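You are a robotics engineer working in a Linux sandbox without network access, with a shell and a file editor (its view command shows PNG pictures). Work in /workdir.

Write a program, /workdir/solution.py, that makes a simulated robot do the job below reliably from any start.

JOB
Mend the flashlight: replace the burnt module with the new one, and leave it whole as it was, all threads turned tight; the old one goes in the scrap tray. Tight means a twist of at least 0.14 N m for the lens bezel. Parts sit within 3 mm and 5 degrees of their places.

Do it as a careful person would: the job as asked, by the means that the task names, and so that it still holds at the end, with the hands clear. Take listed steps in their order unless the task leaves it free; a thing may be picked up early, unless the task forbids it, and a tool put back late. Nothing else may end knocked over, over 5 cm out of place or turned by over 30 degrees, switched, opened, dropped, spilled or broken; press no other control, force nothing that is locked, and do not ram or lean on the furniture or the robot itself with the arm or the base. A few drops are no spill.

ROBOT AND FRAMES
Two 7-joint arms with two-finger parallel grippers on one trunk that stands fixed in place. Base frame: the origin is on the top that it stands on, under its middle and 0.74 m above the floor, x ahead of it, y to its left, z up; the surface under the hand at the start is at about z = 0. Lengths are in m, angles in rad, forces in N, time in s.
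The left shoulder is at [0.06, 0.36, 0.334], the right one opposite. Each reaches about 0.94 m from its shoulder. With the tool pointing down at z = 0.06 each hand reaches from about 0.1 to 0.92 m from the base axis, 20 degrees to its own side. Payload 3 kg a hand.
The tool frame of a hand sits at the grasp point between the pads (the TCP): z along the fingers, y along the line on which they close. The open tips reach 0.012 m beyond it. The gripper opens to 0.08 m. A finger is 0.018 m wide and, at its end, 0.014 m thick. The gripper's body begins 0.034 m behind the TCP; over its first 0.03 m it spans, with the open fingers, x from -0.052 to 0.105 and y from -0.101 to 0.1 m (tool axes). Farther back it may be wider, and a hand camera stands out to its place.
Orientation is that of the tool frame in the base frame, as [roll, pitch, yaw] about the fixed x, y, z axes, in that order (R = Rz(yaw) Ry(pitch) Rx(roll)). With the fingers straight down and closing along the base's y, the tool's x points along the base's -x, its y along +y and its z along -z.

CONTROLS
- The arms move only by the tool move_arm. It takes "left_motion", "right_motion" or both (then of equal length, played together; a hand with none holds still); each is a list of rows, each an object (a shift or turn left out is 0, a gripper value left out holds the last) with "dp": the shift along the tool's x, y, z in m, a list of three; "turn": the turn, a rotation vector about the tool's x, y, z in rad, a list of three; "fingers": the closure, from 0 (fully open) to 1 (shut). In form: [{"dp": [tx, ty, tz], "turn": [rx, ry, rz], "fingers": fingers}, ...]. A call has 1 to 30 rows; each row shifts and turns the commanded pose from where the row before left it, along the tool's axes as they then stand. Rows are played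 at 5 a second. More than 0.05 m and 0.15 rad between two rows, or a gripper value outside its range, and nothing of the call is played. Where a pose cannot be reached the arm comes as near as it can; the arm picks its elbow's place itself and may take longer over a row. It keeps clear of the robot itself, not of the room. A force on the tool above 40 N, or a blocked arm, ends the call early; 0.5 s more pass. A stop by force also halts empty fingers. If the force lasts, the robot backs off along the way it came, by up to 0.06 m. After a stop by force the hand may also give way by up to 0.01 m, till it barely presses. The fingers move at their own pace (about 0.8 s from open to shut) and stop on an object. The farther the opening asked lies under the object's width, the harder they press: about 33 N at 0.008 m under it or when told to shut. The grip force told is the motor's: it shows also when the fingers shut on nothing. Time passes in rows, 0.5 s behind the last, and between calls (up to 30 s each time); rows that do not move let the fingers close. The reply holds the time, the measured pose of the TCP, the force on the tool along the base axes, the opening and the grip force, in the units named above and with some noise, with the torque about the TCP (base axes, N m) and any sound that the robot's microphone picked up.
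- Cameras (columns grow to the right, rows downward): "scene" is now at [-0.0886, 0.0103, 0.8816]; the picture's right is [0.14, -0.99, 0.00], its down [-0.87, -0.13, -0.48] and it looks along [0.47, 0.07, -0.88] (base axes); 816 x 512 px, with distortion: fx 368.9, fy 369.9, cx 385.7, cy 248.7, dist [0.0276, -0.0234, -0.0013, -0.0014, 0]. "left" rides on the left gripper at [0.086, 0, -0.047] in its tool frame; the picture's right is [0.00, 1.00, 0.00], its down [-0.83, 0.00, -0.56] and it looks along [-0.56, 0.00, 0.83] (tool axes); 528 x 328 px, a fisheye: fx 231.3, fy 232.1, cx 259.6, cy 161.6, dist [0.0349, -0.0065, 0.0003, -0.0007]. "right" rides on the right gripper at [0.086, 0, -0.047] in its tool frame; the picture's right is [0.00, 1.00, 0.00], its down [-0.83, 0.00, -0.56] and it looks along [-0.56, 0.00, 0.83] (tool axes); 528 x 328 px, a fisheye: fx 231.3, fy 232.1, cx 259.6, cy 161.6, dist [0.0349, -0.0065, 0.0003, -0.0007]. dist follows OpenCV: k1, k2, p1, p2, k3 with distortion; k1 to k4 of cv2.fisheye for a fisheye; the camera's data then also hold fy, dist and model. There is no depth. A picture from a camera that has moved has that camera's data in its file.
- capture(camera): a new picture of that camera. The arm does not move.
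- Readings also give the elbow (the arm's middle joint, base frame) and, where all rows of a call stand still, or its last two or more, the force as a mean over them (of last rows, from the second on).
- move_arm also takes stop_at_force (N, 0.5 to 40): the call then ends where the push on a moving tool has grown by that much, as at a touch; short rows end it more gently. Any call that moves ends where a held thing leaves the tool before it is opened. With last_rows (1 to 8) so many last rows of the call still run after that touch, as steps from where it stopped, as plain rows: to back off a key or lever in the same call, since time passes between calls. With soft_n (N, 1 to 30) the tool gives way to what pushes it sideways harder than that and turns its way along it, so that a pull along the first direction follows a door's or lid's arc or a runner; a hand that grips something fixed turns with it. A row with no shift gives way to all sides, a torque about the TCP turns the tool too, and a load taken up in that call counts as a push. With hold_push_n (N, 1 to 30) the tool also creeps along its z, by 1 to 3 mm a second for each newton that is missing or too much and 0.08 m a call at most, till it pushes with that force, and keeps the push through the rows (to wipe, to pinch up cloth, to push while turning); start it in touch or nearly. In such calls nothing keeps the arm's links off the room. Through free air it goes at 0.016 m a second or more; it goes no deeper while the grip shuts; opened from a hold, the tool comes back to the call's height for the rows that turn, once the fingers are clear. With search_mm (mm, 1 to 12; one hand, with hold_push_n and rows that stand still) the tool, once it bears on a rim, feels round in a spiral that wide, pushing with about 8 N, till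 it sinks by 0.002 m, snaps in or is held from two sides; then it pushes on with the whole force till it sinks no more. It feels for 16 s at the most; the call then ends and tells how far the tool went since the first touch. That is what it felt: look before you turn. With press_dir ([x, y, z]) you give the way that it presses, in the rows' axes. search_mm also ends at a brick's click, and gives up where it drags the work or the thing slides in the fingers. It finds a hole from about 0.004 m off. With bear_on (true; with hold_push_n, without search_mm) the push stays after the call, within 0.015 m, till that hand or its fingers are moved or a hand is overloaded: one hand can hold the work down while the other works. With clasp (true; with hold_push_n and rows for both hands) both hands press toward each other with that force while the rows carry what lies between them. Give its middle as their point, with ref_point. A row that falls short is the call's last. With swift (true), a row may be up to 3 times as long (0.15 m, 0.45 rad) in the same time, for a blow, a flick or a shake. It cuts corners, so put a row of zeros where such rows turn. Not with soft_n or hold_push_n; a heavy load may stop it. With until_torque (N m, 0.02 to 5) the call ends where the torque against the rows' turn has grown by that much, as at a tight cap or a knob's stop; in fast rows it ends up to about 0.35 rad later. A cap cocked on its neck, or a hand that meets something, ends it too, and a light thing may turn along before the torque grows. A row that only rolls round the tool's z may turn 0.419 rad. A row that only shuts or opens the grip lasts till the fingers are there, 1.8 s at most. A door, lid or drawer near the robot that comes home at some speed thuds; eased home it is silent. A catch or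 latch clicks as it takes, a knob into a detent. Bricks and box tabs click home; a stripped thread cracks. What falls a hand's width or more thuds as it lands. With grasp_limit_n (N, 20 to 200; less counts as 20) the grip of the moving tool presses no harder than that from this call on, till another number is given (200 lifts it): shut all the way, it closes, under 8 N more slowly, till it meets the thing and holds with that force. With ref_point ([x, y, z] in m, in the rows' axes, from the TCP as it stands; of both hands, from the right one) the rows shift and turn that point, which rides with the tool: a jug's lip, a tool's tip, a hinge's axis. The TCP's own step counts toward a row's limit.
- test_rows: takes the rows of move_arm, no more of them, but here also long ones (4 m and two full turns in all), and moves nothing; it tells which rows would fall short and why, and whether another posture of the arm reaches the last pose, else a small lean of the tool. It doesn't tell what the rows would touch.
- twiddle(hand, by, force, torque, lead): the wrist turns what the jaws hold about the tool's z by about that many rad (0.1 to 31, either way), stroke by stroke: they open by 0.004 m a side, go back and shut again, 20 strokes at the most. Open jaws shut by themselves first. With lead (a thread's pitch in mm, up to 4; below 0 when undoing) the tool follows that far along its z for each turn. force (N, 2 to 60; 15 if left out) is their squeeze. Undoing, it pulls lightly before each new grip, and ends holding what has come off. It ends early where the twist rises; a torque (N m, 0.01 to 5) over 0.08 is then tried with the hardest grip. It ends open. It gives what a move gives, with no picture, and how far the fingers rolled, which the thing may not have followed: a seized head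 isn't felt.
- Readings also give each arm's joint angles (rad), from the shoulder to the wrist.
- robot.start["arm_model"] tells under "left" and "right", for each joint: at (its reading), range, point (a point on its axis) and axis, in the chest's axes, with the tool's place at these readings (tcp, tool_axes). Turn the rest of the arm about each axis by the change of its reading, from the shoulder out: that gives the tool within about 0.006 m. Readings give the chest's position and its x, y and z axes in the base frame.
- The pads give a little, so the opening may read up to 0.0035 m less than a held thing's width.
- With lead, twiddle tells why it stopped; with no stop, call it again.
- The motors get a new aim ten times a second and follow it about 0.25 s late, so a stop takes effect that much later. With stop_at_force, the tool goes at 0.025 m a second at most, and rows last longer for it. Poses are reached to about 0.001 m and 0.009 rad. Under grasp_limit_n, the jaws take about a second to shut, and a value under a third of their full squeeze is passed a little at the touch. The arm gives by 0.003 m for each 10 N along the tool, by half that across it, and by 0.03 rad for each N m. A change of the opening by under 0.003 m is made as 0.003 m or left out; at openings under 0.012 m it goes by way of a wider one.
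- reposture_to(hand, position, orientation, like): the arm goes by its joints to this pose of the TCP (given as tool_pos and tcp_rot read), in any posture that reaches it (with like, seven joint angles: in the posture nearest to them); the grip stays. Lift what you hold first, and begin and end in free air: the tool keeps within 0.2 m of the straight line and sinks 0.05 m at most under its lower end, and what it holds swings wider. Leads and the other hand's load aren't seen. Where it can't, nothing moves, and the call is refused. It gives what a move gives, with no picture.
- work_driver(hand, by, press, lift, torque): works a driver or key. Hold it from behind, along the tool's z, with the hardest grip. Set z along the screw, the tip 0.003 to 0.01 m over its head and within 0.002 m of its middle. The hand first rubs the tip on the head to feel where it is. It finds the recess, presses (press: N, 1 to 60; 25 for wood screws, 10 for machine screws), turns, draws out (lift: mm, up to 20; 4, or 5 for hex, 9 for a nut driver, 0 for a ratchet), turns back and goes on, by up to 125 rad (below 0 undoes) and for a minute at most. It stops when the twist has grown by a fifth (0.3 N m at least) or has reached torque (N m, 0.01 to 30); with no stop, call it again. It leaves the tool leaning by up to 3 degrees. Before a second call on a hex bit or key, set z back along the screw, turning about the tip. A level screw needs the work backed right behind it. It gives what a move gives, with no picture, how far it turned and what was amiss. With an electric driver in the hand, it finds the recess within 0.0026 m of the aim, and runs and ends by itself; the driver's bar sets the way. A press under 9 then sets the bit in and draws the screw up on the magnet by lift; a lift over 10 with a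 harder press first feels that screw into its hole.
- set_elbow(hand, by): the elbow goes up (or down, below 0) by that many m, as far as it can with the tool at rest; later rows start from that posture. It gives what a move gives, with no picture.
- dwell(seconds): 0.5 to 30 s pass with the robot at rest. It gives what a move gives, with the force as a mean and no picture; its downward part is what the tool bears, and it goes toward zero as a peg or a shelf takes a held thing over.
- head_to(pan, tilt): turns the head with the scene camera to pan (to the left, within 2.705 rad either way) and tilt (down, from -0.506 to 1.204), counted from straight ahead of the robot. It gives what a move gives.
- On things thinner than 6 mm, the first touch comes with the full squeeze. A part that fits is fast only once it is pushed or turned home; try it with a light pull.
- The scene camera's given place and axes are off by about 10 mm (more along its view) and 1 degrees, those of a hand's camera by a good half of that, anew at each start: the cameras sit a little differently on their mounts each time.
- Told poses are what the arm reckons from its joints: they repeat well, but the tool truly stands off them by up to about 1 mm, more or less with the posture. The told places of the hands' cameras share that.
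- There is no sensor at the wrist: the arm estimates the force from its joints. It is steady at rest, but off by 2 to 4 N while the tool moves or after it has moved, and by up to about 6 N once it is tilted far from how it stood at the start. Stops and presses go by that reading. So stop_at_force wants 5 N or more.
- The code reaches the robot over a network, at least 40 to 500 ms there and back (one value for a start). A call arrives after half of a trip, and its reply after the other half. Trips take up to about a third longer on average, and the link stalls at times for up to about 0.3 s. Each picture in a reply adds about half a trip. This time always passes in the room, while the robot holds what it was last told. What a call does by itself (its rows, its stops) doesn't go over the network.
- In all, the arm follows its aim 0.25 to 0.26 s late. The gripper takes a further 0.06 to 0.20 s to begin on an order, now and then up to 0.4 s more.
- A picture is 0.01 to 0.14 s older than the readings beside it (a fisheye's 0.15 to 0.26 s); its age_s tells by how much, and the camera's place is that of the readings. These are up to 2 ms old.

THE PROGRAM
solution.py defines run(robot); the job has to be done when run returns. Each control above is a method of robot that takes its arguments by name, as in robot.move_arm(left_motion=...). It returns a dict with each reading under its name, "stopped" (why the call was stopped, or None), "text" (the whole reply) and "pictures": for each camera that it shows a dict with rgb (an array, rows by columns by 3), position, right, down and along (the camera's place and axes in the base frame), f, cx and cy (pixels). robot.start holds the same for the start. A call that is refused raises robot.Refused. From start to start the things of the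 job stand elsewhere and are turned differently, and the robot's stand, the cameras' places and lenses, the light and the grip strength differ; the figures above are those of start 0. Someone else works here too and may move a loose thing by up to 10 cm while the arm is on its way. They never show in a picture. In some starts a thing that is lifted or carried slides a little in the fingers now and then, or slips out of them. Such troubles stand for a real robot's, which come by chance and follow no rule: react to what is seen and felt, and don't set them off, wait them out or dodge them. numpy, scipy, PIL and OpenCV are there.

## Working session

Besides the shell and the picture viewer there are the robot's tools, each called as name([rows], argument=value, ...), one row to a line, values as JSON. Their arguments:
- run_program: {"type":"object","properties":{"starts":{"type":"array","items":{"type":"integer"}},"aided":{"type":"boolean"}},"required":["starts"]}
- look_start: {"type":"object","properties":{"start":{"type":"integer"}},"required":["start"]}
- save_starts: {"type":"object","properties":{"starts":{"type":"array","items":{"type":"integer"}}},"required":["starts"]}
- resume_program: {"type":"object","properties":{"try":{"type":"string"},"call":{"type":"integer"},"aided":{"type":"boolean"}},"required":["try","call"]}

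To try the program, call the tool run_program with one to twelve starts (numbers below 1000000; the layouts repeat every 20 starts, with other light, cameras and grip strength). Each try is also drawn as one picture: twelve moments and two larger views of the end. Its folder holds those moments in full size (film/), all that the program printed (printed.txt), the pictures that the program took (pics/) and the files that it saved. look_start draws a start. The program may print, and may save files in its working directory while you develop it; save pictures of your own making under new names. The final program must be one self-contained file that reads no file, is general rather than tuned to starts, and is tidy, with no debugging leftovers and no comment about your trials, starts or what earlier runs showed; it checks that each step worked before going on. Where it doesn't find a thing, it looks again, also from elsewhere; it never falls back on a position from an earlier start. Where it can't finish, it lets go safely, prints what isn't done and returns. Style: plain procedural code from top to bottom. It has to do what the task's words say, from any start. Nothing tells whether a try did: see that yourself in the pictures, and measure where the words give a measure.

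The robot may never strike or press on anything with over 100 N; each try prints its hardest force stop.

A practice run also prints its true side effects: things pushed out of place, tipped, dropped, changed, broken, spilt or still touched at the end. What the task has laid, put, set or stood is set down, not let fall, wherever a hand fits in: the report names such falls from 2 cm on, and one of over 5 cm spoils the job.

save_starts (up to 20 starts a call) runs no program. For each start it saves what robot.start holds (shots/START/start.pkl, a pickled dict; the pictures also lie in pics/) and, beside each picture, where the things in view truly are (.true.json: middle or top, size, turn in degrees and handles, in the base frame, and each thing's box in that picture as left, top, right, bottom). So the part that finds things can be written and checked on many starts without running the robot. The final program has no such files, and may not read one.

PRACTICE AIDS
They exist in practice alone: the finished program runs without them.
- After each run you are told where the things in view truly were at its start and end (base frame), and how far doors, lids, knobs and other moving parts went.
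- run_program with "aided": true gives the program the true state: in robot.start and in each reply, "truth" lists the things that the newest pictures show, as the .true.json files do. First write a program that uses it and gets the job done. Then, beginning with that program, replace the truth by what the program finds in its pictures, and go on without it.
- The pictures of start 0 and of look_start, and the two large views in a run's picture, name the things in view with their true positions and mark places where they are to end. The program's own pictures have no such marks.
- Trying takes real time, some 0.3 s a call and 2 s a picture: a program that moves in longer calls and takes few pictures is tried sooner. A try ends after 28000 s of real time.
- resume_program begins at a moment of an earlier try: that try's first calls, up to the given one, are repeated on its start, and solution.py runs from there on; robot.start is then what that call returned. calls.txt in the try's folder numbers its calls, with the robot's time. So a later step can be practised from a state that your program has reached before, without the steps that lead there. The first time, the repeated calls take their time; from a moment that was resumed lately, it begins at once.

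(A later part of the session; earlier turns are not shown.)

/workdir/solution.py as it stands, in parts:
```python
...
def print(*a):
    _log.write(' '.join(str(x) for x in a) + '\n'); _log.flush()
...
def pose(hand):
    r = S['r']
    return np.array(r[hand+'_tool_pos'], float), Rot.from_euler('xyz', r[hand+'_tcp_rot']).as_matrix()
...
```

View /workdir/my/z.png

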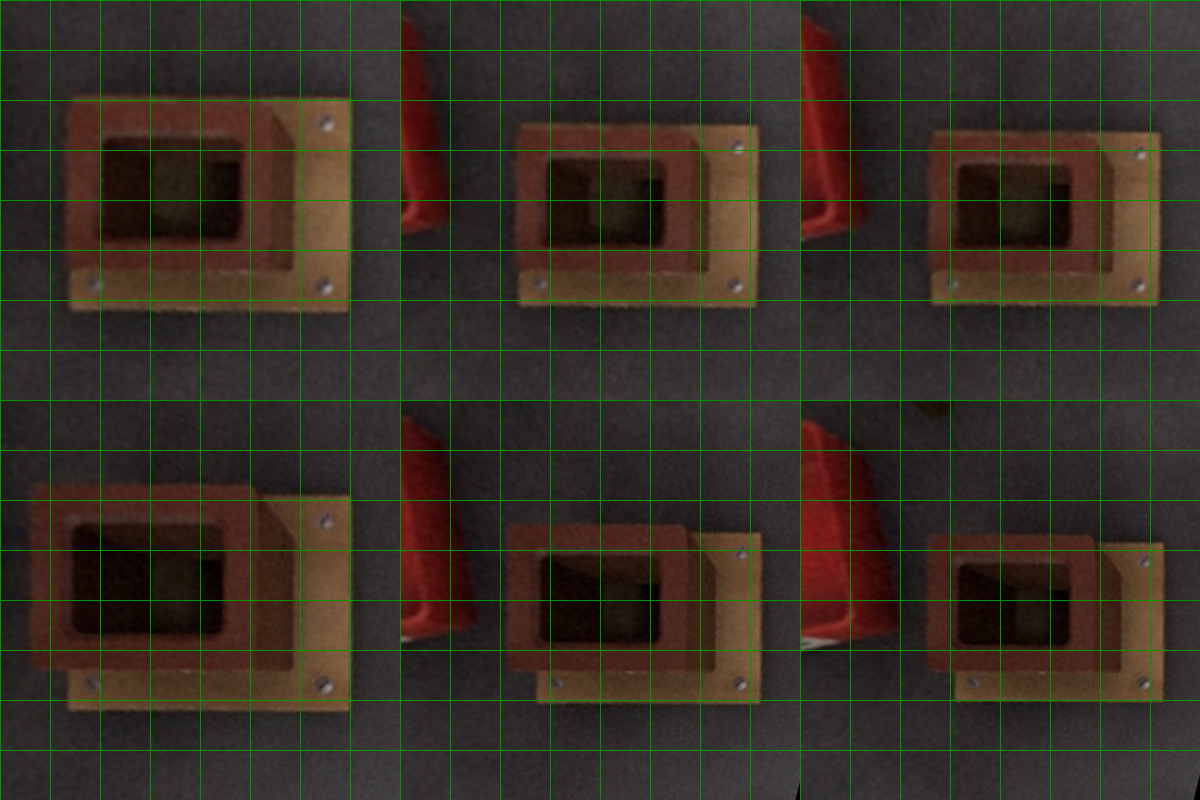

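```bash
cd /workdir/dev; df -h /workdir | tail -1; cat > p1_head.py <<'EOF'
"""Mends a flashlight: bezel and reflector off, burnt module to the scrap tray, new module in, all back on and tight."""
import math
from types import SimpleNamespace

import cv2
import numpy as np
from scipy.optimize import least_squares
from scipy.spatial.transform import Rotation

HANDS = ("left", "right")
SHOULDER = {"left": np.array([0.06, 0.36]), "right": np.array([0.06, -0.36])}
SIDE = {"left": 1.0, "right": -1.0}
UP = np.array([0.0, 0.0, 1.0])

MAT_Z, TRAY_FLOOR_Z, TRAY_RIM_Z = 0.002, 0.006, 0.030
TRAY_HALF = np.array([0.060, 0.050])
NECK_Z = 0.130
TRAVEL_Z, REST_Z = 0.225, 0.40
LEAFLET_LEAN, LEAFLET_LENGTH, LEAFLET_WIDTH = 0.52, 0.31, 0.42

# seat: height of the part's middle on the flashlight; grip: TCP above that middle; gap: opening to take it with
PARTS = {
    "bezel": SimpleNamespace(radius=0.028, height=0.043, seat=0.146, grip=0.0065, gap=0.080),
    "reflector": SimpleNamespace(radius=0.022, height=0.028, seat=0.144, grip=0.004, gap=0.068),
    "burnt module": SimpleNamespace(radius=0.011, height=0.022, seat=0.131, grip=0.0125, gap=0.044),
    "new module": SimpleNamespace(radius=0.011, height=0.022, seat=0.131, grip=0.0125, gap=0.044),
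}
THREAD_PITCH, THREAD_TURNS, TIGHT_TORQUE = 0.0015, 3.0, 0.35
WRIST_SWING = 2.3


class Unfinished(Exception):
    """A step did not work, even after trying again."""


def wrap(angle):
    return (angle + math.pi) % (2 * math.pi) - math.pi


def unit(vector):
    return vector / np.linalg.norm(vector, axis=-1, keepdims=True)


def spin(angle):
    return Rotation.from_euler("z", angle).as_matrix()


def at_height(point, z):
    return np.array([point[0], point[1], z])


EOF
cat > p2_motion.py <<'EOF'
# ---------------------------------------------------------------- moving the hands

def tool_axes(yaw, lean=0.0):
    """Fingers down, hand camera toward the robot at yaw 0; a lean above 0 raises the camera."""
    return spin(yaw) @ np.diag([-1.0, 1.0, -1.0]) @ Rotation.from_euler("y", lean).as_matrix()


def tool_pose(job, hand):
    axes = Rotation.from_euler("xyz", job.reading[hand + "_tcp_rot"]).as_matrix()
    return np.array(job.reading[hand + "_tool_pos"], float), axes


def yaw_and_lean(axes):
    return math.atan2(-axes[0, 1], axes[1, 1]), math.atan2(axes[2, 0], -axes[2, 2])


def middle_yaw(hand, point):
    """The yaw that puts the last joint in the middle of its range when the hand is at this point."""
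    dx, dy = np.asarray(point)[:2] - SHOULDER[hand]
    return math.atan2(dy, dx) - SIDE[hand] * math.pi / 4


def play(job, hand, rows, **options):
    """Plays the rows; returns why they were stopped, or None."""
    for first in range(0, len(rows), 30):
        job.reading = job.robot.move_arm(**{hand + "_motion": rows[first:first + 30]}, **options)
        log_move(job, hand)  # DEV
        if job.reading["stopped"]:
            return job.reading["stopped"]
    return None


def rows_to(job, hand, target, yaw, lean, step, turn, start=None):
    """Rows along a straight line that ease in and out and never take the wrist through its end stop."""
    position, axes = start or tool_pose(job, hand)
    yaw_now, lean_now = yaw_and_lean(axes)
    wrist_now, wrist = wrap(yaw_now - middle_yaw(hand, position)), wrap(yaw - middle_yaw(hand, target))
    sweep = wrist + middle_yaw(hand, target) - wrist_now - middle_yaw(hand, position)
    way = np.asarray(target, float) - position
    count = max(1, math.ceil(max(np.linalg.norm(way) / step, (abs(sweep) + abs(lean - lean_now)) / turn)))
    pace = np.array([0.3, 0.7] + [1.0] * (count - 2) + [0.7, 0.3] if count > 2 else [1.0] * count)
    rows, done = [], 0.0
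    for share in pace / pace.sum():
        done += share
        after = tool_axes(yaw_now + done * sweep, lean_now + done * (lean - lean_now))
        rows.append({"dp": (axes.T @ way * share).tolist(),
                     "turn": Rotation.from_matrix(axes.T @ after).as_rotvec().tolist()})
        axes = after
    return rows


def move(job, hand, target, yaw, lean=0.0, step=0.035, turn=0.12, **options):
    return play(job, hand, rows_to(job, hand, target, yaw, lean, step, turn), **options)


def miss(job, hand, target):
    return np.linalg.norm(tool_pose(job, hand)[0] - target)


def settle(job, hand, target, yaw, lean=0.0):
    """Takes out what a move has left over."""
    for _ in range(2):
        if miss(job, hand, target) > 0.0004:
            move(job, hand, target, yaw, lean, step=0.005)


def set_gap(job, hand, gap, **options):
    play(job, hand, [{"fingers": min(1.0, max(0.0, 1.0 - gap / 0.08))}], **options)


def holds(job, hand, name):
    width = job.reading[hand + "_gripper_width"]
    return abs(width - 2 * PARTS[name].radius + 0.001) < 0.003 and job.reading[hand + "_finger_force"] > 8


def rise(job, hand, z):
    """Backs off along the fingers if the hand leans near the table, then goes straight up."""
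    position, axes = tool_pose(job, hand)
    yaw, lean = yaw_and_lean(axes)
    stopped = None
    if abs(lean) > 0.1 and position[2] < 0.07:
        position = position - axes[:, 2] * (0.09 - position[2]) / math.cos(lean)
        stopped = move(job, hand, position, yaw, lean, step=0.02)
    if not stopped and position[2] < z - 0.005:
        stopped = move(job, hand, at_height(position, z), yaw, lean, step=0.025)
    return stopped


def rest(job, hand):
    place = np.array([0.40, SIDE[hand] * 0.58, REST_Z])
    if miss(job, hand, place) < 0.02:
        return
    rise(job, hand, 0.33)
    yaw = middle_yaw(hand, place)
    move(job, hand, at_height(tool_pose(job, hand)[0] * 0.5 + place * 0.5, REST_Z), yaw, step=0.045)
    move(job, hand, place, yaw, step=0.045)


def travel(job, hand, target, yaw, lean=0.0):
    """Goes to a pose over the top of everything on the mat, with the other hand out of the way."""
    rest(job, HANDS[1 - HANDS.index(hand)])
    position, axes = tool_pose(job, hand)
    if abs(position[1]) > 0.45:
        move(job, hand, [0.42, SIDE[hand] * 0.22, 0.37], middle_yaw(hand, target) + 0.5 * wrap(yaw - middle_yaw(hand, target)), step=0.045)
    stopped = rise(job, hand, TRAVEL_Z)
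    if not stopped:
        stopped = move(job, hand, at_height(target, max(TRAVEL_Z, target[2])), yaw, lean)
    if not stopped and target[2] < TRAVEL_Z:
        stopped = move(job, hand, target, yaw, lean, step=0.025)
    return stopped


EOF
cat > p3_plan.py <<'EOF'
# ---------------------------------------------------------------- finding room for a hand

def box_points(low, high, spacing=0.012):
    lines = [np.linspace(a, b, max(2, math.ceil((b - a) / spacing) + 1)) for a, b in zip(low, high)]
    points = np.stack(np.meshgrid(*lines), -1).reshape(-1, 3)
    return points[np.any(np.isclose(points, low) | np.isclose(points, high), axis=1)]


def ring_points(radius, heights, count=20):
    angles = np.linspace(0, 2 * math.pi, count, endpoint=False)
    return np.array([[radius * math.cos(a), radius * math.sin(a), z] for z in heights for a in angles])


HAND_BODY = np.vstack([
    box_points([-0.022, -0.102, -0.105], [0.022, 0.102, -0.034], 0.018),    # palm
    box_points([-0.053, -0.017, -0.082], [-0.028, 0.017, -0.043]),          # box on the palm's back
    box_points([0.072, -0.018, -0.080], [0.110, 0.018, -0.042]),            # camera
    box_points([0.020, -0.006, -0.095], [0.075, 0.006, -0.065], 0.02),      # its stalk
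    box_points([-0.035, -0.090, -0.140], [0.035, -0.040, -0.105], 0.025),   # grip on the flange
    ring_points(0.046, [-0.095, -0.12, -0.145, -0.17, -0.20, -0.23])])      # flange and wrist


def finger_points(gap):
    finger = np.vstack([box_points([-0.009, gap / 2, -0.006], [0.009, gap / 2 + 0.014, 0.012], 0.009),
                        box_points([-0.011, gap / 2 + 0.015, -0.034], [0.011, gap / 2 + 0.03, -0.02])])
    return np.vstack([finger, finger * [1, -1, 1]])


def obstacles(job, without):
    """What stands on the table, as boxes (middle, axes, half sizes, radius by which the sides are rounded out)."""
    lamp, turned = job.lamp, spin(job.holder_yaw)
    top = max([NECK_Z] + [job.parts[name].middle[2] + PARTS[name].height / 2
                          for name in job.parts if name != without and on_lamp(job, name)])
    boxes = [(at_height(lamp, 0.006), turned, [0.043, 0.056, 0.006], 0.0),
             (at_height(lamp, 0.030), turned, [0.028, 0.034, 0.031], 0.0),
             (at_height(lamp, 0.070), turned, [0.018, 0.023, 0.040], 0.0),
             (at_height(lamp, (0.104 + top) / 2), turned, [0.0, 0.0, (top - 0.104) / 2], 0.028)]
    tray, turned = at_height(job.tray.middle, TRAY_RIM_Z / 2), spin(job.tray.yaw)
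    for k in (0, 1):
        half = np.append(TRAY_HALF, TRAY_RIM_Z / 2)
        half[k] = 0.002
        boxes += [(tray + sign * turned[:, k] * (TRAY_HALF[k] - 0.002), turned, half, 0.0) for sign in (-1, 1)]
    if job.leaflet:
        axes = spin(job.leaflet.yaw) @ Rotation.from_euler("y", LEAFLET_LEAN).as_matrix()
        middle = at_height(job.leaflet.foot, 0.0) + axes @ [0.05, 0.0, LEAFLET_LENGTH / 2]
        boxes.append((middle, axes, [0.05, LEAFLET_WIDTH / 2, LEAFLET_LENGTH / 2], 0.0))
    for name, part in job.parts.items():
        if name != without and not on_lamp(job, name):
            boxes.append((part.middle, frame_round(part.axis), [0.0, 0.0, PARTS[name].height / 2], PARTS[name].radius))
    return boxes


def frame_round(axis):
    side = unit(np.cross(axis, [1.0, 0.0, 0.0] if abs(axis[0]) < 0.7 else UP))
    return np.column_stack([np.cross(side, axis), side, axis])


def distances(points, boxes):
    nearest = np.full(points.shape[:-1], np.inf)
    for middle, axes, half, radius in boxes:
        beyond = np.abs((points - middle) @ axes) - half
        flat = np.linalg.norm(np.maximum(beyond[..., :2], 0), axis=-1) + np.minimum(beyond[..., :2].max(-1), 0) - radius
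        gap = np.hypot(np.maximum(flat, 0), np.maximum(beyond[..., 2], 0)) + np.minimum(np.maximum(flat, beyond[..., 2]), 0)
        nearest = np.minimum(nearest, gap)
    return nearest


def room(boxes, hand, tcp, yaw, lean, gap):
    """The least distance between the hand and the things on its way down to this pose."""
    axes = tool_axes(yaw, lean)
    back = -axes[:, 2] * max(0.0, 0.09 - tcp[2]) / math.cos(lean)
    way = np.array([tcp, tcp + back / 3, tcp + back * 2 / 3, tcp + back, tcp + back + 0.04 * UP])
    inward = unit(at_height(SHOULDER[hand] - tcp[:2], 0.0))
    body = way[:, None] + HAND_BODY @ axes.T
    fingers = way[:, None] + finger_points(gap) @ axes.T
    wrist = way - 0.207 * axes[:, 2] + 0.088 * inward
    least = min(distances(body, boxes).min(), body[..., 2].min() - MAT_Z, distances(wrist, boxes).min() - 0.07)
    return min(least, 3 * distances(fingers, boxes).min())


def reach_cost(hand, tcp, yaw, lean):
    wrist = tcp - 0.207 * tool_axes(yaw, lean)[:, 2]
    span = np.linalg.norm(wrist[:2] - SHOULDER[hand])
    twist = abs(wrap(yaw - middle_yaw(hand, tcp)))
    return (0.05 * max(0.0, 0.44 - span) + 0.5 * max(0.0, 0.345 - span) + 0.3 * max(0.0, span - 0.70)
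            + 0.001 * twist + 0.1 * max(0.0, twist - WRIST_SWING))


def best_pose(job, hand, name, poses):
    """Of the poses (tcp, yaw, lean), the one with most room that the arm reaches with ease."""
    boxes = obstacles(job, name)
    best = None
    for tcp, yaw, lean in poses:
        cost = reach_cost(hand, tcp, yaw, lean) + 0.02 * abs(lean)
        if best is None or 0.03 - cost > best.merit:
            free = room(boxes, hand, tcp, yaw, lean, PARTS[name].gap)
            if best is None or min(free, 0.03) - cost > best.merit:
                best = SimpleNamespace(hand=hand, tcp=tcp, yaw=yaw, lean=lean, room=free, merit=min(free, 0.03) - cost)
    return best


YAWS = np.radians(np.arange(0, 360, 10))


def grip_point(name, middle, lean):
    """Where the TCP takes an upright part; leaning fingers reach lower, so they take it higher up."""
    return middle + UP * (PARTS[name].grip + 0.012 * (math.cos(lean) - 1) + 0.009 * abs(math.sin(lean)))


def plan_grasp(job, hand, name):
    middle = job.parts[name].middle
    leans = [0.0] if on_lamp(job, name) else [0.0, -0.15, 0.15, -0.3, 0.3, -0.44, 0.45]
    return best_pose(job, hand, name, [(grip_point(name, middle, lean), yaw, lean) for lean in leans for yaw in YAWS])


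def plan_release(job, hand, name, middle, lean):
    return best_pose(job, hand, name, [(grip_point(name, middle, lean), yaw, lean) for yaw in YAWS])


def on_lamp(job, name):
    middle = job.parts[name].middle
    return middle[2] > 0.1 and np.linalg.norm(middle[:2] - job.lamp) < 0.04


def in_tray(job, point, margin=0.0):
    return bool(np.all(np.abs(spin(job.tray.yaw)[:2, :2].T @ (point[:2] - job.tray.middle)) < TRAY_HALF - margin))


def free_spot(job, name):
    """A place on the bare mat, away from everything, that both hands or at least one reach well."""
    grid = job.lamp + np.stack(np.meshgrid(np.arange(-0.12, 0.25, 0.01), np.arange(-0.25, 0.251, 0.01)), -1).reshape(-1, 2)
    boxes = obstacles(job, name)
    points = np.column_stack([grid, np.full(len(grid), 0.02)])
    merit = np.minimum(distances(points, boxes), 0.10) + np.minimum(mat_margin(job, grid), 0.08)
    merit -= 0.1 * np.linalg.norm(grid - job.lamp, axis=1)
    merit -= [1.0 if in_tray(job, point) else 0.0 for point in grid]
    for hand in HANDS:
        merit -= 0.05 * np.maximum(0.0, 0.36 - np.linalg.norm(grid - SHOULDER[hand], axis=1))
    return at_height(grid[np.argmax(merit)], MAT_Z + PARTS[name].height / 2)


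EOF
cat > p4_truth.py <<'EOF'
TRUE = {"bezel": "lens bezel", "reflector": "reflector", "burnt module": "burnt module", "new module": "new module"}
def truth(job, name):
    for t in job.truth:
        if t["name"] == name and not (name == "scrap tray" and "top" not in t):
            return t
def picture(job, camera, tag):
    r = job.robot.capture(camera=camera)
    job.truth = r["truth"]
    record(job, camera, tag, r)
    t = truth(job, "scrap tray")
    job.tray = SimpleNamespace(middle=np.array(t["top"][:2]), yaw=math.radians(t["yaw"]))
    for name in PARTS:
        t = truth(job, TRUE[name])
        if t:
            job.parts[name] = SimpleNamespace(middle=np.array(t["centre"]), axis=UP, tilt=t["tilt"])
def mat_margin(job, grid):
    d = grid - job.lamp
    return np.minimum(d[:, 0] + 0.13, 0.27 - np.abs(d[:, 1]))
def survey(job):
    picture(job, "scene", "scene")
    job.lamp = job.parts["bezel"].middle[:2].copy()
    job.holder_yaw = 0.0
    t = truth(job, "flashlight leaflet")
    yaw = math.radians(t["yaw"] + 90)
    job.leaflet = SimpleNamespace(foot=np.array(t["centre"][:2]) - 0.0965 * np.array([math.cos(yaw), math.sin(yaw)]), yaw=yaw)
    rng = np.random.default_rng()
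    guess = job.lamp + rng.normal(0, 0.004, 2)
    for hand in sorted(HANDS, key=lambda h: np.linalg.norm(job.lamp - SHOULDER[h])):
        mid = middle_yaw(hand, job.lamp)
        for off, z, yaw in [((0.03, SIDE[hand] * -0.06), 0.33, 0.0), ((0, 0), 0.21, mid + SIDE[hand] * 2.1), ((0, 0), 0.21, mid), ((0, 0), 0.21, mid - SIDE[hand] * 2.1), ((0.02, -SIDE[hand] * 0.07), 0.30, mid - SIDE[hand] * 1.2)]:
            target = at_height(guess + off, z)
            if z > 0.32: travel(job, hand, target, yaw)
            else: move(job, hand, target, yaw)
            picture(job, hand, "calib")
EOF
cat > p0_dev.py <<'EOF'
import pickle as _pk
_log = open("log.txt", "w")
def dev(*a):
    _log.write(" ".join(str(x) for x in a) + "\n"); _log.flush()
def log_move(job, hand):
    r = job.reading
    extra = [l for l in r["text"].split("\n") if not l.startswith(("left_", "right_", "chest", "head", "t:", "left joints", "right joints", "stops so far", "stopped"))]
    dev("   mv", hand[0], r["t"], r[hand + "_tool_pos"], "F", r[hand + "_force"], "Mz", r[hand + "_moment"][2], "w", r[hand + "_gripper_width"], "q", [round(q, 1) for q in r[hand + "_joint angles"]], ("STOP " + r["stopped"][:90]) if r["stopped"] else "", ("NOTE %s" % extra) if extra else "")
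def record(job, camera, tag, r):
    with open("meta.pkl", "ab") as f:
        _pk.dump({"camera": camera, "tag": tag, "truth": r.get("truth"), "pic": {k: v for k, v in r["pictures"][camera].items() if k != "rgb"},
                  "read": {k: v for k, v in job.reading.items() if k not in ("pictures", "truth", "text", "arm_model")}}, f)
    dev("  pic", camera, tag, " | ".join("%s %s %s" % (t["name"][:4], t["centre"], t["tilt"]) for t in r.get("truth") or [] if t["name"] in ("lens bezel", "reflector", "burnt module", "new module")))
EOF
cat > p5_task_aided.py <<'EOF'
def roll(job, hand, by, z, per, **options):
    """Turns the hand about its own axis (clockwise from above if by is above 0) while it goes to the height z."""
    count = math.ceil(abs(by) / per)
    drop = tool_pose(job, hand)[0][2] - z
    return play(job, hand, [{"dp": [0.0, 0.0, drop / count], "turn": [0.0, 0.0, by / count]}] * count, **options)


def wrist_angle(job, hand):
    position, axes = tool_pose(job, hand)
    return wrap(yaw_and_lean(axes)[0] - middle_yaw(hand, position))


def regrip(job, hand, wrist, z):
    set_gap(job, hand, 0.072)
    roll(job, hand, wrist_angle(job, hand) - wrist + 1e-6, z, 0.4)
    settle(job, hand, at_height(job.lamp, z), middle_yaw(hand, job.lamp) + wrist)
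    set_gap(job, hand, 0.0)


def unscrew(job, hand):
    z = 0.148
    yaw = middle_yaw(hand, job.lamp) - 2.05
    set_gap(job, hand, 0.08)
    travel(job, hand, at_height(job.lamp, 0.21), yaw)
    picture(job, hand, "hover whole")
    move(job, hand, at_height(job.lamp, z), yaw, step=0.012)
    for stroke in range(5):
        regrip(job, hand, -2.05, z)
        z = min(z + THREAD_PITCH * 4.1 / 2 / math.pi, 0.1525)
        roll(job, hand, -4.1, z, 0.3)
    set_gap(job, hand, 0.08)
    rise(job, hand, 0.21)
    picture(job, hand, "loose")


def screw(job, hand):
    z = tool_pose(job, hand)[0][2]
    turned = 0.0
    for stroke in range(8):
        before = wrist_angle(job, hand)
        by = min(before + 2.05, 2.9 if turned > 13.5 else 4.2)
        if by > 0.3:
            stopped = roll(job, hand, by, z - THREAD_PITCH * by / 2 / math.pi, 0.1 if turned > 13.5 else 0.25, until_torque=0.4)
            turned += before - wrist_angle(job, hand)
            z -= THREAD_PITCH * (before - wrist_angle(job, hand)) / 2 / math.pi
            dev("turned", round(turned, 2), stopped)
            if stopped:
                break
        regrip(job, hand, 2.05, z)
    set_gap(job, hand, 0.072)
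    zero = job.reading[hand + "_moment"][2]
    set_gap(job, hand, 0.0)
    for _ in range(12):
        roll(job, hand, 0.015, z, 0.015)
        if job.reading[hand + "_moment"][2] - zero > TIGHT_TORQUE:
            break
    dev("tight", job.reading[hand + "_moment"][2] - zero)
    set_gap(job, hand, 0.08)
    rise(job, hand, 0.21)
    picture(job, hand, "done")


def goal_point(job, name, goal):
    if goal == "lamp":
        return at_height(job.lamp, PARTS[name].seat)
    if goal == "tray":
        return at_height(job.tray.middle, TRAY_FLOOR_Z + PARTS[name].height / 2)
    return free_spot(job, name)


def above(pose, distance):
    return pose.tcp - tool_axes(pose.yaw, pose.lean)[:, 2] * distance if pose.tcp[2] < 0.1 else pose.tcp + UP * distance


def bring(job, name, goal):
    for attempt in range(6):
        target = goal_point(job, name, goal)
        plans = []
        for hand in HANDS:
            grasp = plan_grasp(job, hand, name)
            release = plan_release(job, hand, name, target, grasp.lean)
            plans.append((min(grasp.merit, release.merit) + 0.2 * (grasp.merit + release.merit) + 0.003 * (hand == job.hand), grasp, release))
        _, grasp, release = max(plans, key=lambda p: p[0])
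        hand = job.hand = grasp.hand
        dev("BRING", name, goal, hand, "tilt", job.parts[name].tilt, "grasp", grasp.tcp.round(3), round(grasp.yaw, 2), grasp.lean, round(grasp.room, 3), "release", release.tcp.round(3), round(release.yaw, 2), round(release.room, 3))
        if job.parts[name].tilt > 20:
            picture(job, "scene", "toppled")
            raise Unfinished("toppled")
        set_gap(job, hand, PARTS[name].gap)
        was = job.parts[name].middle
        travel(job, hand, above(grasp, 0.065), grasp.yaw, grasp.lean)
        picture(job, hand, "hover " + name)
        if np.linalg.norm(job.parts[name].middle - was) > 0.004:
            dev("MOVED", name, was, job.parts[name].middle)
            continue
        move(job, hand, above(grasp, 0.025), grasp.yaw, grasp.lean, step=0.015)
        if move(job, hand, grasp.tcp, grasp.yaw, grasp.lean, step=0.005, stop_at_force=10):
            dev("BUMP")
        settle(job, hand, grasp.tcp, grasp.yaw, grasp.lean)
        set_gap(job, hand, 0.0)
        picture(job, hand, "gripped " + name)
        inhand = tool_pose(job, hand)[1].T @ (job.parts[name].middle - tool_pose(job, hand)[0])
        lost = not holds(job, hand, name) or travel(job, hand, above(release, 0.045 if name == "bezel" else 0.035), release.yaw, release.lean) or not holds(job, hand, name)
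        if lost:
            dev("LOST", name, "at", tool_pose(job, hand)[0])
            set_gap(job, hand, 0.08)
            picture(job, hand, "lost " + name)
            rise(job, hand, TRAVEL_Z)
            picture(job, hand, "lost " + name)
            dev("LANDED", name, job.parts[name].middle, job.parts[name].tilt)
            continue
        picture(job, hand, "held " + name)
        p, R = tool_pose(job, hand)
        now = R.T @ (job.parts[name].middle - p)
        if np.linalg.norm(now - inhand) > 0.0018 or job.parts[name].tilt > 1:
            dev("SLID", name, (now - inhand).round(4), job.parts[name].tilt)
        target = goal_point(job, name, goal) if goal != "mat" else target
        release.tcp = target - R @ now if np.linalg.norm(now - inhand) > 0.0018 else grip_point(name, target, release.lean)
        settle(job, hand, above(release, 0.03), release.yaw, release.lean)
        stopped = move(job, hand, release.tcp - 0.005 * UP, release.yaw, release.lean, step=0.003, stop_at_force=6)
        dev("DOWN", name, round(tool_pose(job, hand)[0][2] - release.tcp[2], 4), bool(stopped))
        if name == "bezel" and goal == "lamp":
            screw(job, hand)
            return
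        set_gap(job, hand, PARTS[name].gap)
        move(job, hand, above(release, 0.065), release.yaw, release.lean, step=0.02)
        picture(job, hand, "placed " + name)
        return
    raise Unfinished(name)


def run(robot):
    job = SimpleNamespace(robot=robot, reading=robot.start, parts={}, leaflet=None, tray=None)
    try:
        for hand in HANDS:
            rest(job, hand)
        survey(job)
        job.hand = max(HANDS, key=lambda h: np.linalg.norm(job.lamp - SHOULDER[h]))
        unscrew(job, job.hand)
        for name, goal in [("bezel", "mat"), ("reflector", "mat"), ("burnt module", "tray"), ("new module", "lamp"), ("reflector", "lamp"), ("bezel", "lamp")]:
            bring(job, name, goal)
    except Unfinished as e:
        print("not done", e)
    for hand in HANDS:
        rest(job, hand)
EOF
cat p0_dev.py p1_head.py p2_motion.py p3_plan.py p4_truth.py p5_task_aided.py > ../solution.py
cat > plantest.py <<'EOF'
import json,time,sys
src=open('p1_head.py').read()+open('p2_motion.py').read()+open('p3_plan.py').read()+open('p4_truth.py').read()
exec(src)
for s in range(20):
    T=json.load(open(f'/workdir/shots/{s}/pics/000_scene.true.json'))['things']
    job=SimpleNamespace(truth=T,parts={})
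    t = truth(job, "scrap tray")
    job.tray = SimpleNamespace(middle=np.array(t["top"][:2]), yaw=math.radians(t["yaw"]))
    job.lamp=np.array(truth(job,'lens bezel')['centre'][:2]); job.holder_yaw=0
    t = truth(job, "flashlight leaflet"); yaw = math.radians(t["yaw"] + 90)
    job.leaflet = SimpleNamespace(foot=np.array(t["centre"][:2]) - 0.0965 * np.array([math.cos(yaw), math.sin(yaw)]), yaw=yaw)
    job.parts['new module']=SimpleNamespace(middle=np.array(truth(job,'new module')['centre']),axis=UP)
    out=[]
    t0=time.time()
    for n in ('bezel','reflector'):
        p=free_spot(job,n); job.parts[n]=SimpleNamespace(middle=p,axis=UP); out.append((p[:2]-job.lamp).round(2).tolist())
    for h in HANDS:
        g=plan_grasp(job,h,'new module'); r=plan_release(job,h,'burnt module',at_height(job.tray.middle,0.017),0.0)
        out.append('%s new(%.0f %.2f room %.3f m %.3f) tray(%.3f %.3f)'%(h[0],np.degrees(g.yaw),g.lean,g.room,g.merit,r.room,r.merit))
    print(s,*out,round(time.time()-t0,1))
EOF
python3 plantest.py
```

```text
/dev/vda        252G  1.6G   80G   2% /
0 [0.05, -0.16] [0.12, -0.02] l new(340 0.00 room 0.029 m 0.028) tray(0.032 0.026) r new(350 0.00 room 0.030 m 0.028) tray(0.030 0.030) 0.5
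1 [0.03, -0.16] [0.08, -0.09] l new(190 0.30 room 0.026 m 0.018) tray(0.034 0.013) r new(20 0.15 room 0.012 m 0.003) tray(0.033 0.029) 1.5
2 [0.08, 0.15] [-0.05, 0.16] l new(30 -0.30 room 0.024 m 0.004) tray(0.032 0.029) r new(0 -0.30 room 0.029 m 0.021) tray(0.033 0.030) 1.3
3 [-0.02, -0.16] [0.08, -0.19] l new(0 0.30 room 0.021 m 0.013) tray(0.031 0.025) r new(0 0.30 room 0.021 m 0.013) tray(0.033 0.029) 1.6
4 [0.05, -0.16] [0.11, 0.0] l new(0 -0.30 room 0.029 m 0.021) tray(0.032 0.030) r new(120 0.45 room 0.007 m -0.014) tray(0.032 0.030) 1.3
5 [0.05, -0.16] [0.11, 0.17] l new(220 0.00 room 0.023 m 0.022) tray(0.033 0.026) r new(320 0.30 room 0.027 m 0.019) tray(0.025 0.024) 1.6
6 [0.02, -0.16] [-0.05, 0.16] l new(20 -0.15 room 0.019 m 0.012) tray(0.032 0.028) r new(90 -0.30 room 0.023 m 0.013) tray(0.033 0.028) 2.0
7 [0.07, -0.13] [0.1, 0.0] l new(230 0.15 room 0.034 m 0.027) tray(0.034 0.028) r new(40 0.15 room 0.016 m 0.003) tray(0.034 0.028) 1.1
8 [0.06, -0.19] [-0.07, -0.21] l new(120 0.15 room 0.033 m 0.024) tray(0.030 0.020) r new(100 0.15 room 0.029 m 0.021) tray(0.030 0.030) 0.8
9 [0.03, -0.16] [0.1, 0.0] l new(20 -0.30 room 0.018 m 0.010) tray(0.034 0.026) r new(100 -0.15 room 0.014 m 0.007) tray(0.034 0.030) 1.8
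10 [0.01, -0.16] [0.12, -0.19] l new(0 0.15 room 0.020 m 0.015) tray(0.033 -0.029) r new(100 0.00 room 0.019 m 0.019) tray(0.034 0.030) 1.9
11 [0.04, -0.16] [-0.05, -0.13] l new(20 -0.44 room 0.008 m -0.007) tray(0.033 -0.029) r new(350 -0.44 room 0.011 m -0.000) tray(0.033 0.030) 2.1
12 [0.05, 0.16] [0.06, -0.15] l new(20 0.15 room 0.012 m 0.007) tray(0.034 0.029) r new(20 0.15 room 0.012 m 0.008) tray(0.034 0.026) 2.1
13 [0.05, -0.16] [0.09, 0.12] l new(20 -0.44 room 0.017 m 0.006) tray(0.034 0.019) r new(340 -0.44 room 0.017 m 0.003) tray(0.034 0.029) 2.1
14 [0.02, -0.16] [-0.05, -0.11] l new(230 0.00 room 0.033 m 0.030) tray(0.034 -0.014) r new(50 0.45 room 0.014 m -0.007) tray(0.031 0.030) 0.7
15 [-0.01, -0.16] [0.09, 0.17] l new(10 -0.44 room 0.009 m -0.002) tray(0.030 0.019) r new(340 -0.44 room 0.006 m -0.009) tray(0.034 0.029) 2.1
16 [-0.0, 0.18] [0.04, 0.11] l new(260 0.15 room 0.029 m 0.018) tray(0.030 0.028) r new(170 0.00 room 0.031 m 0.029) tray(0.031 0.024) 0.7
17 [0.04, -0.13] [-0.05, -0.12] l new(250 0.15 room 0.034 m 0.027) tray(0.033 -0.041) r new(50 0.15 room 0.016 m 0.006) tray(0.034 0.029) 1.1
18 [0.1, 0.19] [0.1, 0.09] l new(230 0.00 room 0.039 m 0.030) tray(0.031 0.011) r new(60 0.15 room 0.039 m 0.022) tray(0.031 0.030) 0.4
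19 [0.01, -0.16] [0.07, -0.1] l new(20 -0.30 room 0.027 m 0.018) tray(0.032 0.026) r new(350 0.00 room 0.013 m 0.000) tray(0.030 0.030) 1.8
```

```bash
cd /workdir; ls; ls dev runs; wc -l dev/p*.py; cat dev/p0_dev.py dev/p1_head.py dev/p2_motion.py
```

```text
dev
my
pics
runs
shots
solution.py
start0
dev:
base.py
e1.py
e10.py
e11.py
e12.py
e2.py
e3.py
e4.py
e5.py
e6.py
e7.py
e8.py
e9.py
geo.py
p0_dev.py
p1_head.py
p2_motion.py
p3_plan.py
p4_truth.py
p5_task_aided.py
plantest.py
sheet.py
v1.py

runs:
002_start0
003_start0
004_start0
005_start0
006_start0
007_start0
008_start0
009_start0
010_start0
011_start0
012_start0
013_start0
014_start0
   13 dev/p0_dev.py
   51 dev/p1_head.py
  112 dev/p2_motion.py
  141 dev/p3_plan.py
   34 dev/p4_truth.py
  145 dev/p5_task_aided.py
   20 dev/plantest.py
  516 total
import pickle as _pk
_log = open("log.txt", "w")
def dev(*a):
    _log.write(" ".join(str(x) for x in a) + "\n"); _log.flush()
def log_move(job, hand):
    r = job.reading
    extra = [l for l in r["text"].split("\n") if not l.startswith(("left_", "right_", "chest", "head", "t:", "left joints", "right joints", "stops so far", "stopped"))]
    dev("   mv", hand[0], r["t"], r[hand + "_tool_pos"], "F", r[hand + "_force"], "Mz", r[hand + "_moment"][2], "w", r[hand + "_gripper_width"], "q", [round(q, 1) for q in r[hand + "_joint angles"]], ("STOP " + r["stopped"][:90]) if r["stopped"] else "", ("NOTE %s" % extra) if extra else "")
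def record(job, camera, tag, r):
    with open("meta.pkl", "ab") as f:
        _pk.dump({"camera": camera, "tag": tag, "truth": r.get("truth"), "pic": {k: v for k, v in r["pictures"][camera].items() if k != "rgb"},
                  "read": {k: v for k, v in job.reading.items() if k not in ("pictures", "truth", "text", "arm_model")}}, f)
    dev("  pic", camera, tag, " | ".join("%s %s %s" % (t["name"][:4], t["centre"], t["tilt"]) for t in r.get("truth") or [] if t["name"] in ("lens bezel", "reflector", "burnt module", "new module")))
"""Mends a flashlight: bezel and reflector off, burnt module to the scrap tray, new module in, all back on and tight."""
import math
from types import SimpleNamespace

import cv2
import numpy as np
from scipy.optimize import least_squares
from scipy.spatial.transform import Rotation

HANDS = ("left", "right")
SHOULDER = {"left": np.array([0.06, 0.36]), "right": np.array([0.06, -0.36])}
SIDE = {"left": 1.0, "right": -1.0}
UP = np.array([0.0, 0.0, 1.0])

MAT_Z, TRAY_FLOOR_Z, TRAY_RIM_Z = 0.002, 0.006, 0.030
TRAY_HALF = np.array([0.060, 0.050])
NECK_Z = 0.130
TRAVEL_Z, REST_Z = 0.225, 0.40
LEAFLET_LEAN, LEAFLET_LENGTH, LEAFLET_WIDTH = 0.52, 0.31, 0.42

# seat: height of the part's middle on the flashlight; grip: TCP above that middle; gap: opening to take it with
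PARTS = {
    "bezel": SimpleNamespace(radius=0.028, height=0.043, seat=0.146, grip=0.0065, gap=0.080),
    "reflector": SimpleNamespace(radius=0.022, height=0.028, seat=0.144, grip=0.004, gap=0.068),
    "burnt module": SimpleNamespace(radius=0.011, height=0.022, seat=0.131, grip=0.0125, gap=0.044),
    "new module": SimpleNamespace(radius=0.011, height=0.022, seat=0.131, grip=0.0125, gap=0.044),
}
THREAD_PITCH, THREAD_TURNS, TIGHT_TORQUE = 0.0015, 3.0, 0.35
WRIST_SWING = 2.3


class Unfinished(Exception):
    """A step did not work, even after trying again."""


def wrap(angle):
    return (angle + math.pi) % (2 * math.pi) - math.pi


def unit(vector):
    return vector / np.linalg.norm(vector, axis=-1, keepdims=True)


def spin(angle):
    return Rotation.from_euler("z", angle).as_matrix()


def at_height(point, z):
    return np.array([point[0], point[1], z])


# ---------------------------------------------------------------- moving the hands

def tool_axes(yaw, lean=0.0):
    """Fingers down, hand camera toward the robot at yaw 0; a lean above 0 raises the camera."""
    return spin(yaw) @ np.diag([-1.0, 1.0, -1.0]) @ Rotation.from_euler("y", lean).as_matrix()


def tool_pose(job, hand):
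    axes = Rotation.from_euler("xyz", job.reading[hand + "_tcp_rot"]).as_matrix()
    return np.array(job.reading[hand + "_tool_pos"], float), axes


def yaw_and_lean(axes):
    return math.atan2(-axes[0, 1], axes[1, 1]), math.atan2(axes[2, 0], -axes[2, 2])


def middle_yaw(hand, point):
    """The yaw that puts the last joint in the middle of its range when the hand is at this point."""
    dx, dy = np.asarray(point)[:2] - SHOULDER[hand]
    return math.atan2(dy, dx) - SIDE[hand] * math.pi / 4


def play(job, hand, rows, **options):
    """Plays the rows; returns why they were stopped, or None."""
    for first in range(0, len(rows), 30):
        job.reading = job.robot.move_arm(**{hand + "_motion": rows[first:first + 30]}, **options)
        log_move(job, hand)  # DEV
        if job.reading["stopped"]:
            return job.reading["stopped"]
    return None


def rows_to(job, hand, target, yaw, lean, step, turn, start=None):
    """Rows along a straight line that ease in and out and never take the wrist through its end stop."""
    position, axes = start or tool_pose(job, hand)
    yaw_now, lean_now = yaw_and_lean(axes)
    wrist_now, wrist = wrap(yaw_now - middle_yaw(hand, position)), wrap(yaw - middle_yaw(hand, target))
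    sweep = wrist + middle_yaw(hand, target) - wrist_now - middle_yaw(hand, position)
    way = np.asarray(target, float) - position
    count = max(1, math.ceil(max(np.linalg.norm(way) / step, (abs(sweep) + abs(lean - lean_now)) / turn)))
    pace = np.array([0.3, 0.7] + [1.0] * (count - 2) + [0.7, 0.3] if count > 2 else [1.0] * count)
    rows, done = [], 0.0
    for share in pace / pace.sum():
        done += share
        after = tool_axes(yaw_now + done * sweep, lean_now + done * (lean - lean_now))
        rows.append({"dp": (axes.T @ way * share).tolist(),
                     "turn": Rotation.from_matrix(axes.T @ after).as_rotvec().tolist()})
        axes = after
    return rows


def move(job, hand, target, yaw, lean=0.0, step=0.035, turn=0.12, **options):
    return play(job, hand, rows_to(job, hand, target, yaw, lean, step, turn), **options)


def miss(job, hand, target):
    return np.linalg.norm(tool_pose(job, hand)[0] - target)


def settle(job, hand, target, yaw, lean=0.0):
    """Takes out what a move has left over."""
    for _ in range(2):
        if miss(job, hand, target) > 0.0004:
            move(job, hand, target, yaw, lean, step=0.005)


def set_gap(job, hand, gap, **options):
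    play(job, hand, [{"fingers": min(1.0, max(0.0, 1.0 - gap / 0.08))}], **options)


def holds(job, hand, name):
    width = job.reading[hand + "_gripper_width"]
    return abs(width - 2 * PARTS[name].radius + 0.001) < 0.003 and job.reading[hand + "_finger_force"] > 8


def rise(job, hand, z):
    """Backs off along the fingers if the hand leans near the table, then goes straight up."""
    position, axes = tool_pose(job, hand)
    yaw, lean = yaw_and_lean(axes)
    stopped = None
    if abs(lean) > 0.1 and position[2] < 0.07:
        position = position - axes[:, 2] * (0.09 - position[2]) / math.cos(lean)
        stopped = move(job, hand, position, yaw, lean, step=0.02)
    if not stopped and position[2] < z - 0.005:
        stopped = move(job, hand, at_height(position, z), yaw, lean, step=0.025)
    return stopped


def rest(job, hand):
    place = np.array([0.40, SIDE[hand] * 0.58, REST_Z])
    if miss(job, hand, place) < 0.02:
        return
    rise(job, hand, 0.33)
    yaw = middle_yaw(hand, place)
    move(job, hand, at_height(tool_pose(job, hand)[0] * 0.5 + place * 0.5, REST_Z), yaw, step=0.045)
    move(job, hand, place, yaw, step=0.045)


def travel(job, hand, target, yaw, lean=0.0):
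    """Goes to a pose over the top of everything on the mat, with the other hand out of the way."""
    rest(job, HANDS[1 - HANDS.index(hand)])
    position, axes = tool_pose(job, hand)
    if abs(position[1]) > 0.45:
        move(job, hand, [0.42, SIDE[hand] * 0.22, 0.37], middle_yaw(hand, target) + 0.5 * wrap(yaw - middle_yaw(hand, target)), step=0.045)
    stopped = rise(job, hand, TRAVEL_Z)
    if not stopped:
        stopped = move(job, hand, at_height(target, max(TRAVEL_Z, target[2])), yaw, lean)
    if not stopped and target[2] < TRAVEL_Z:
        stopped = move(job, hand, target, yaw, lean, step=0.025)
    return stopped
```

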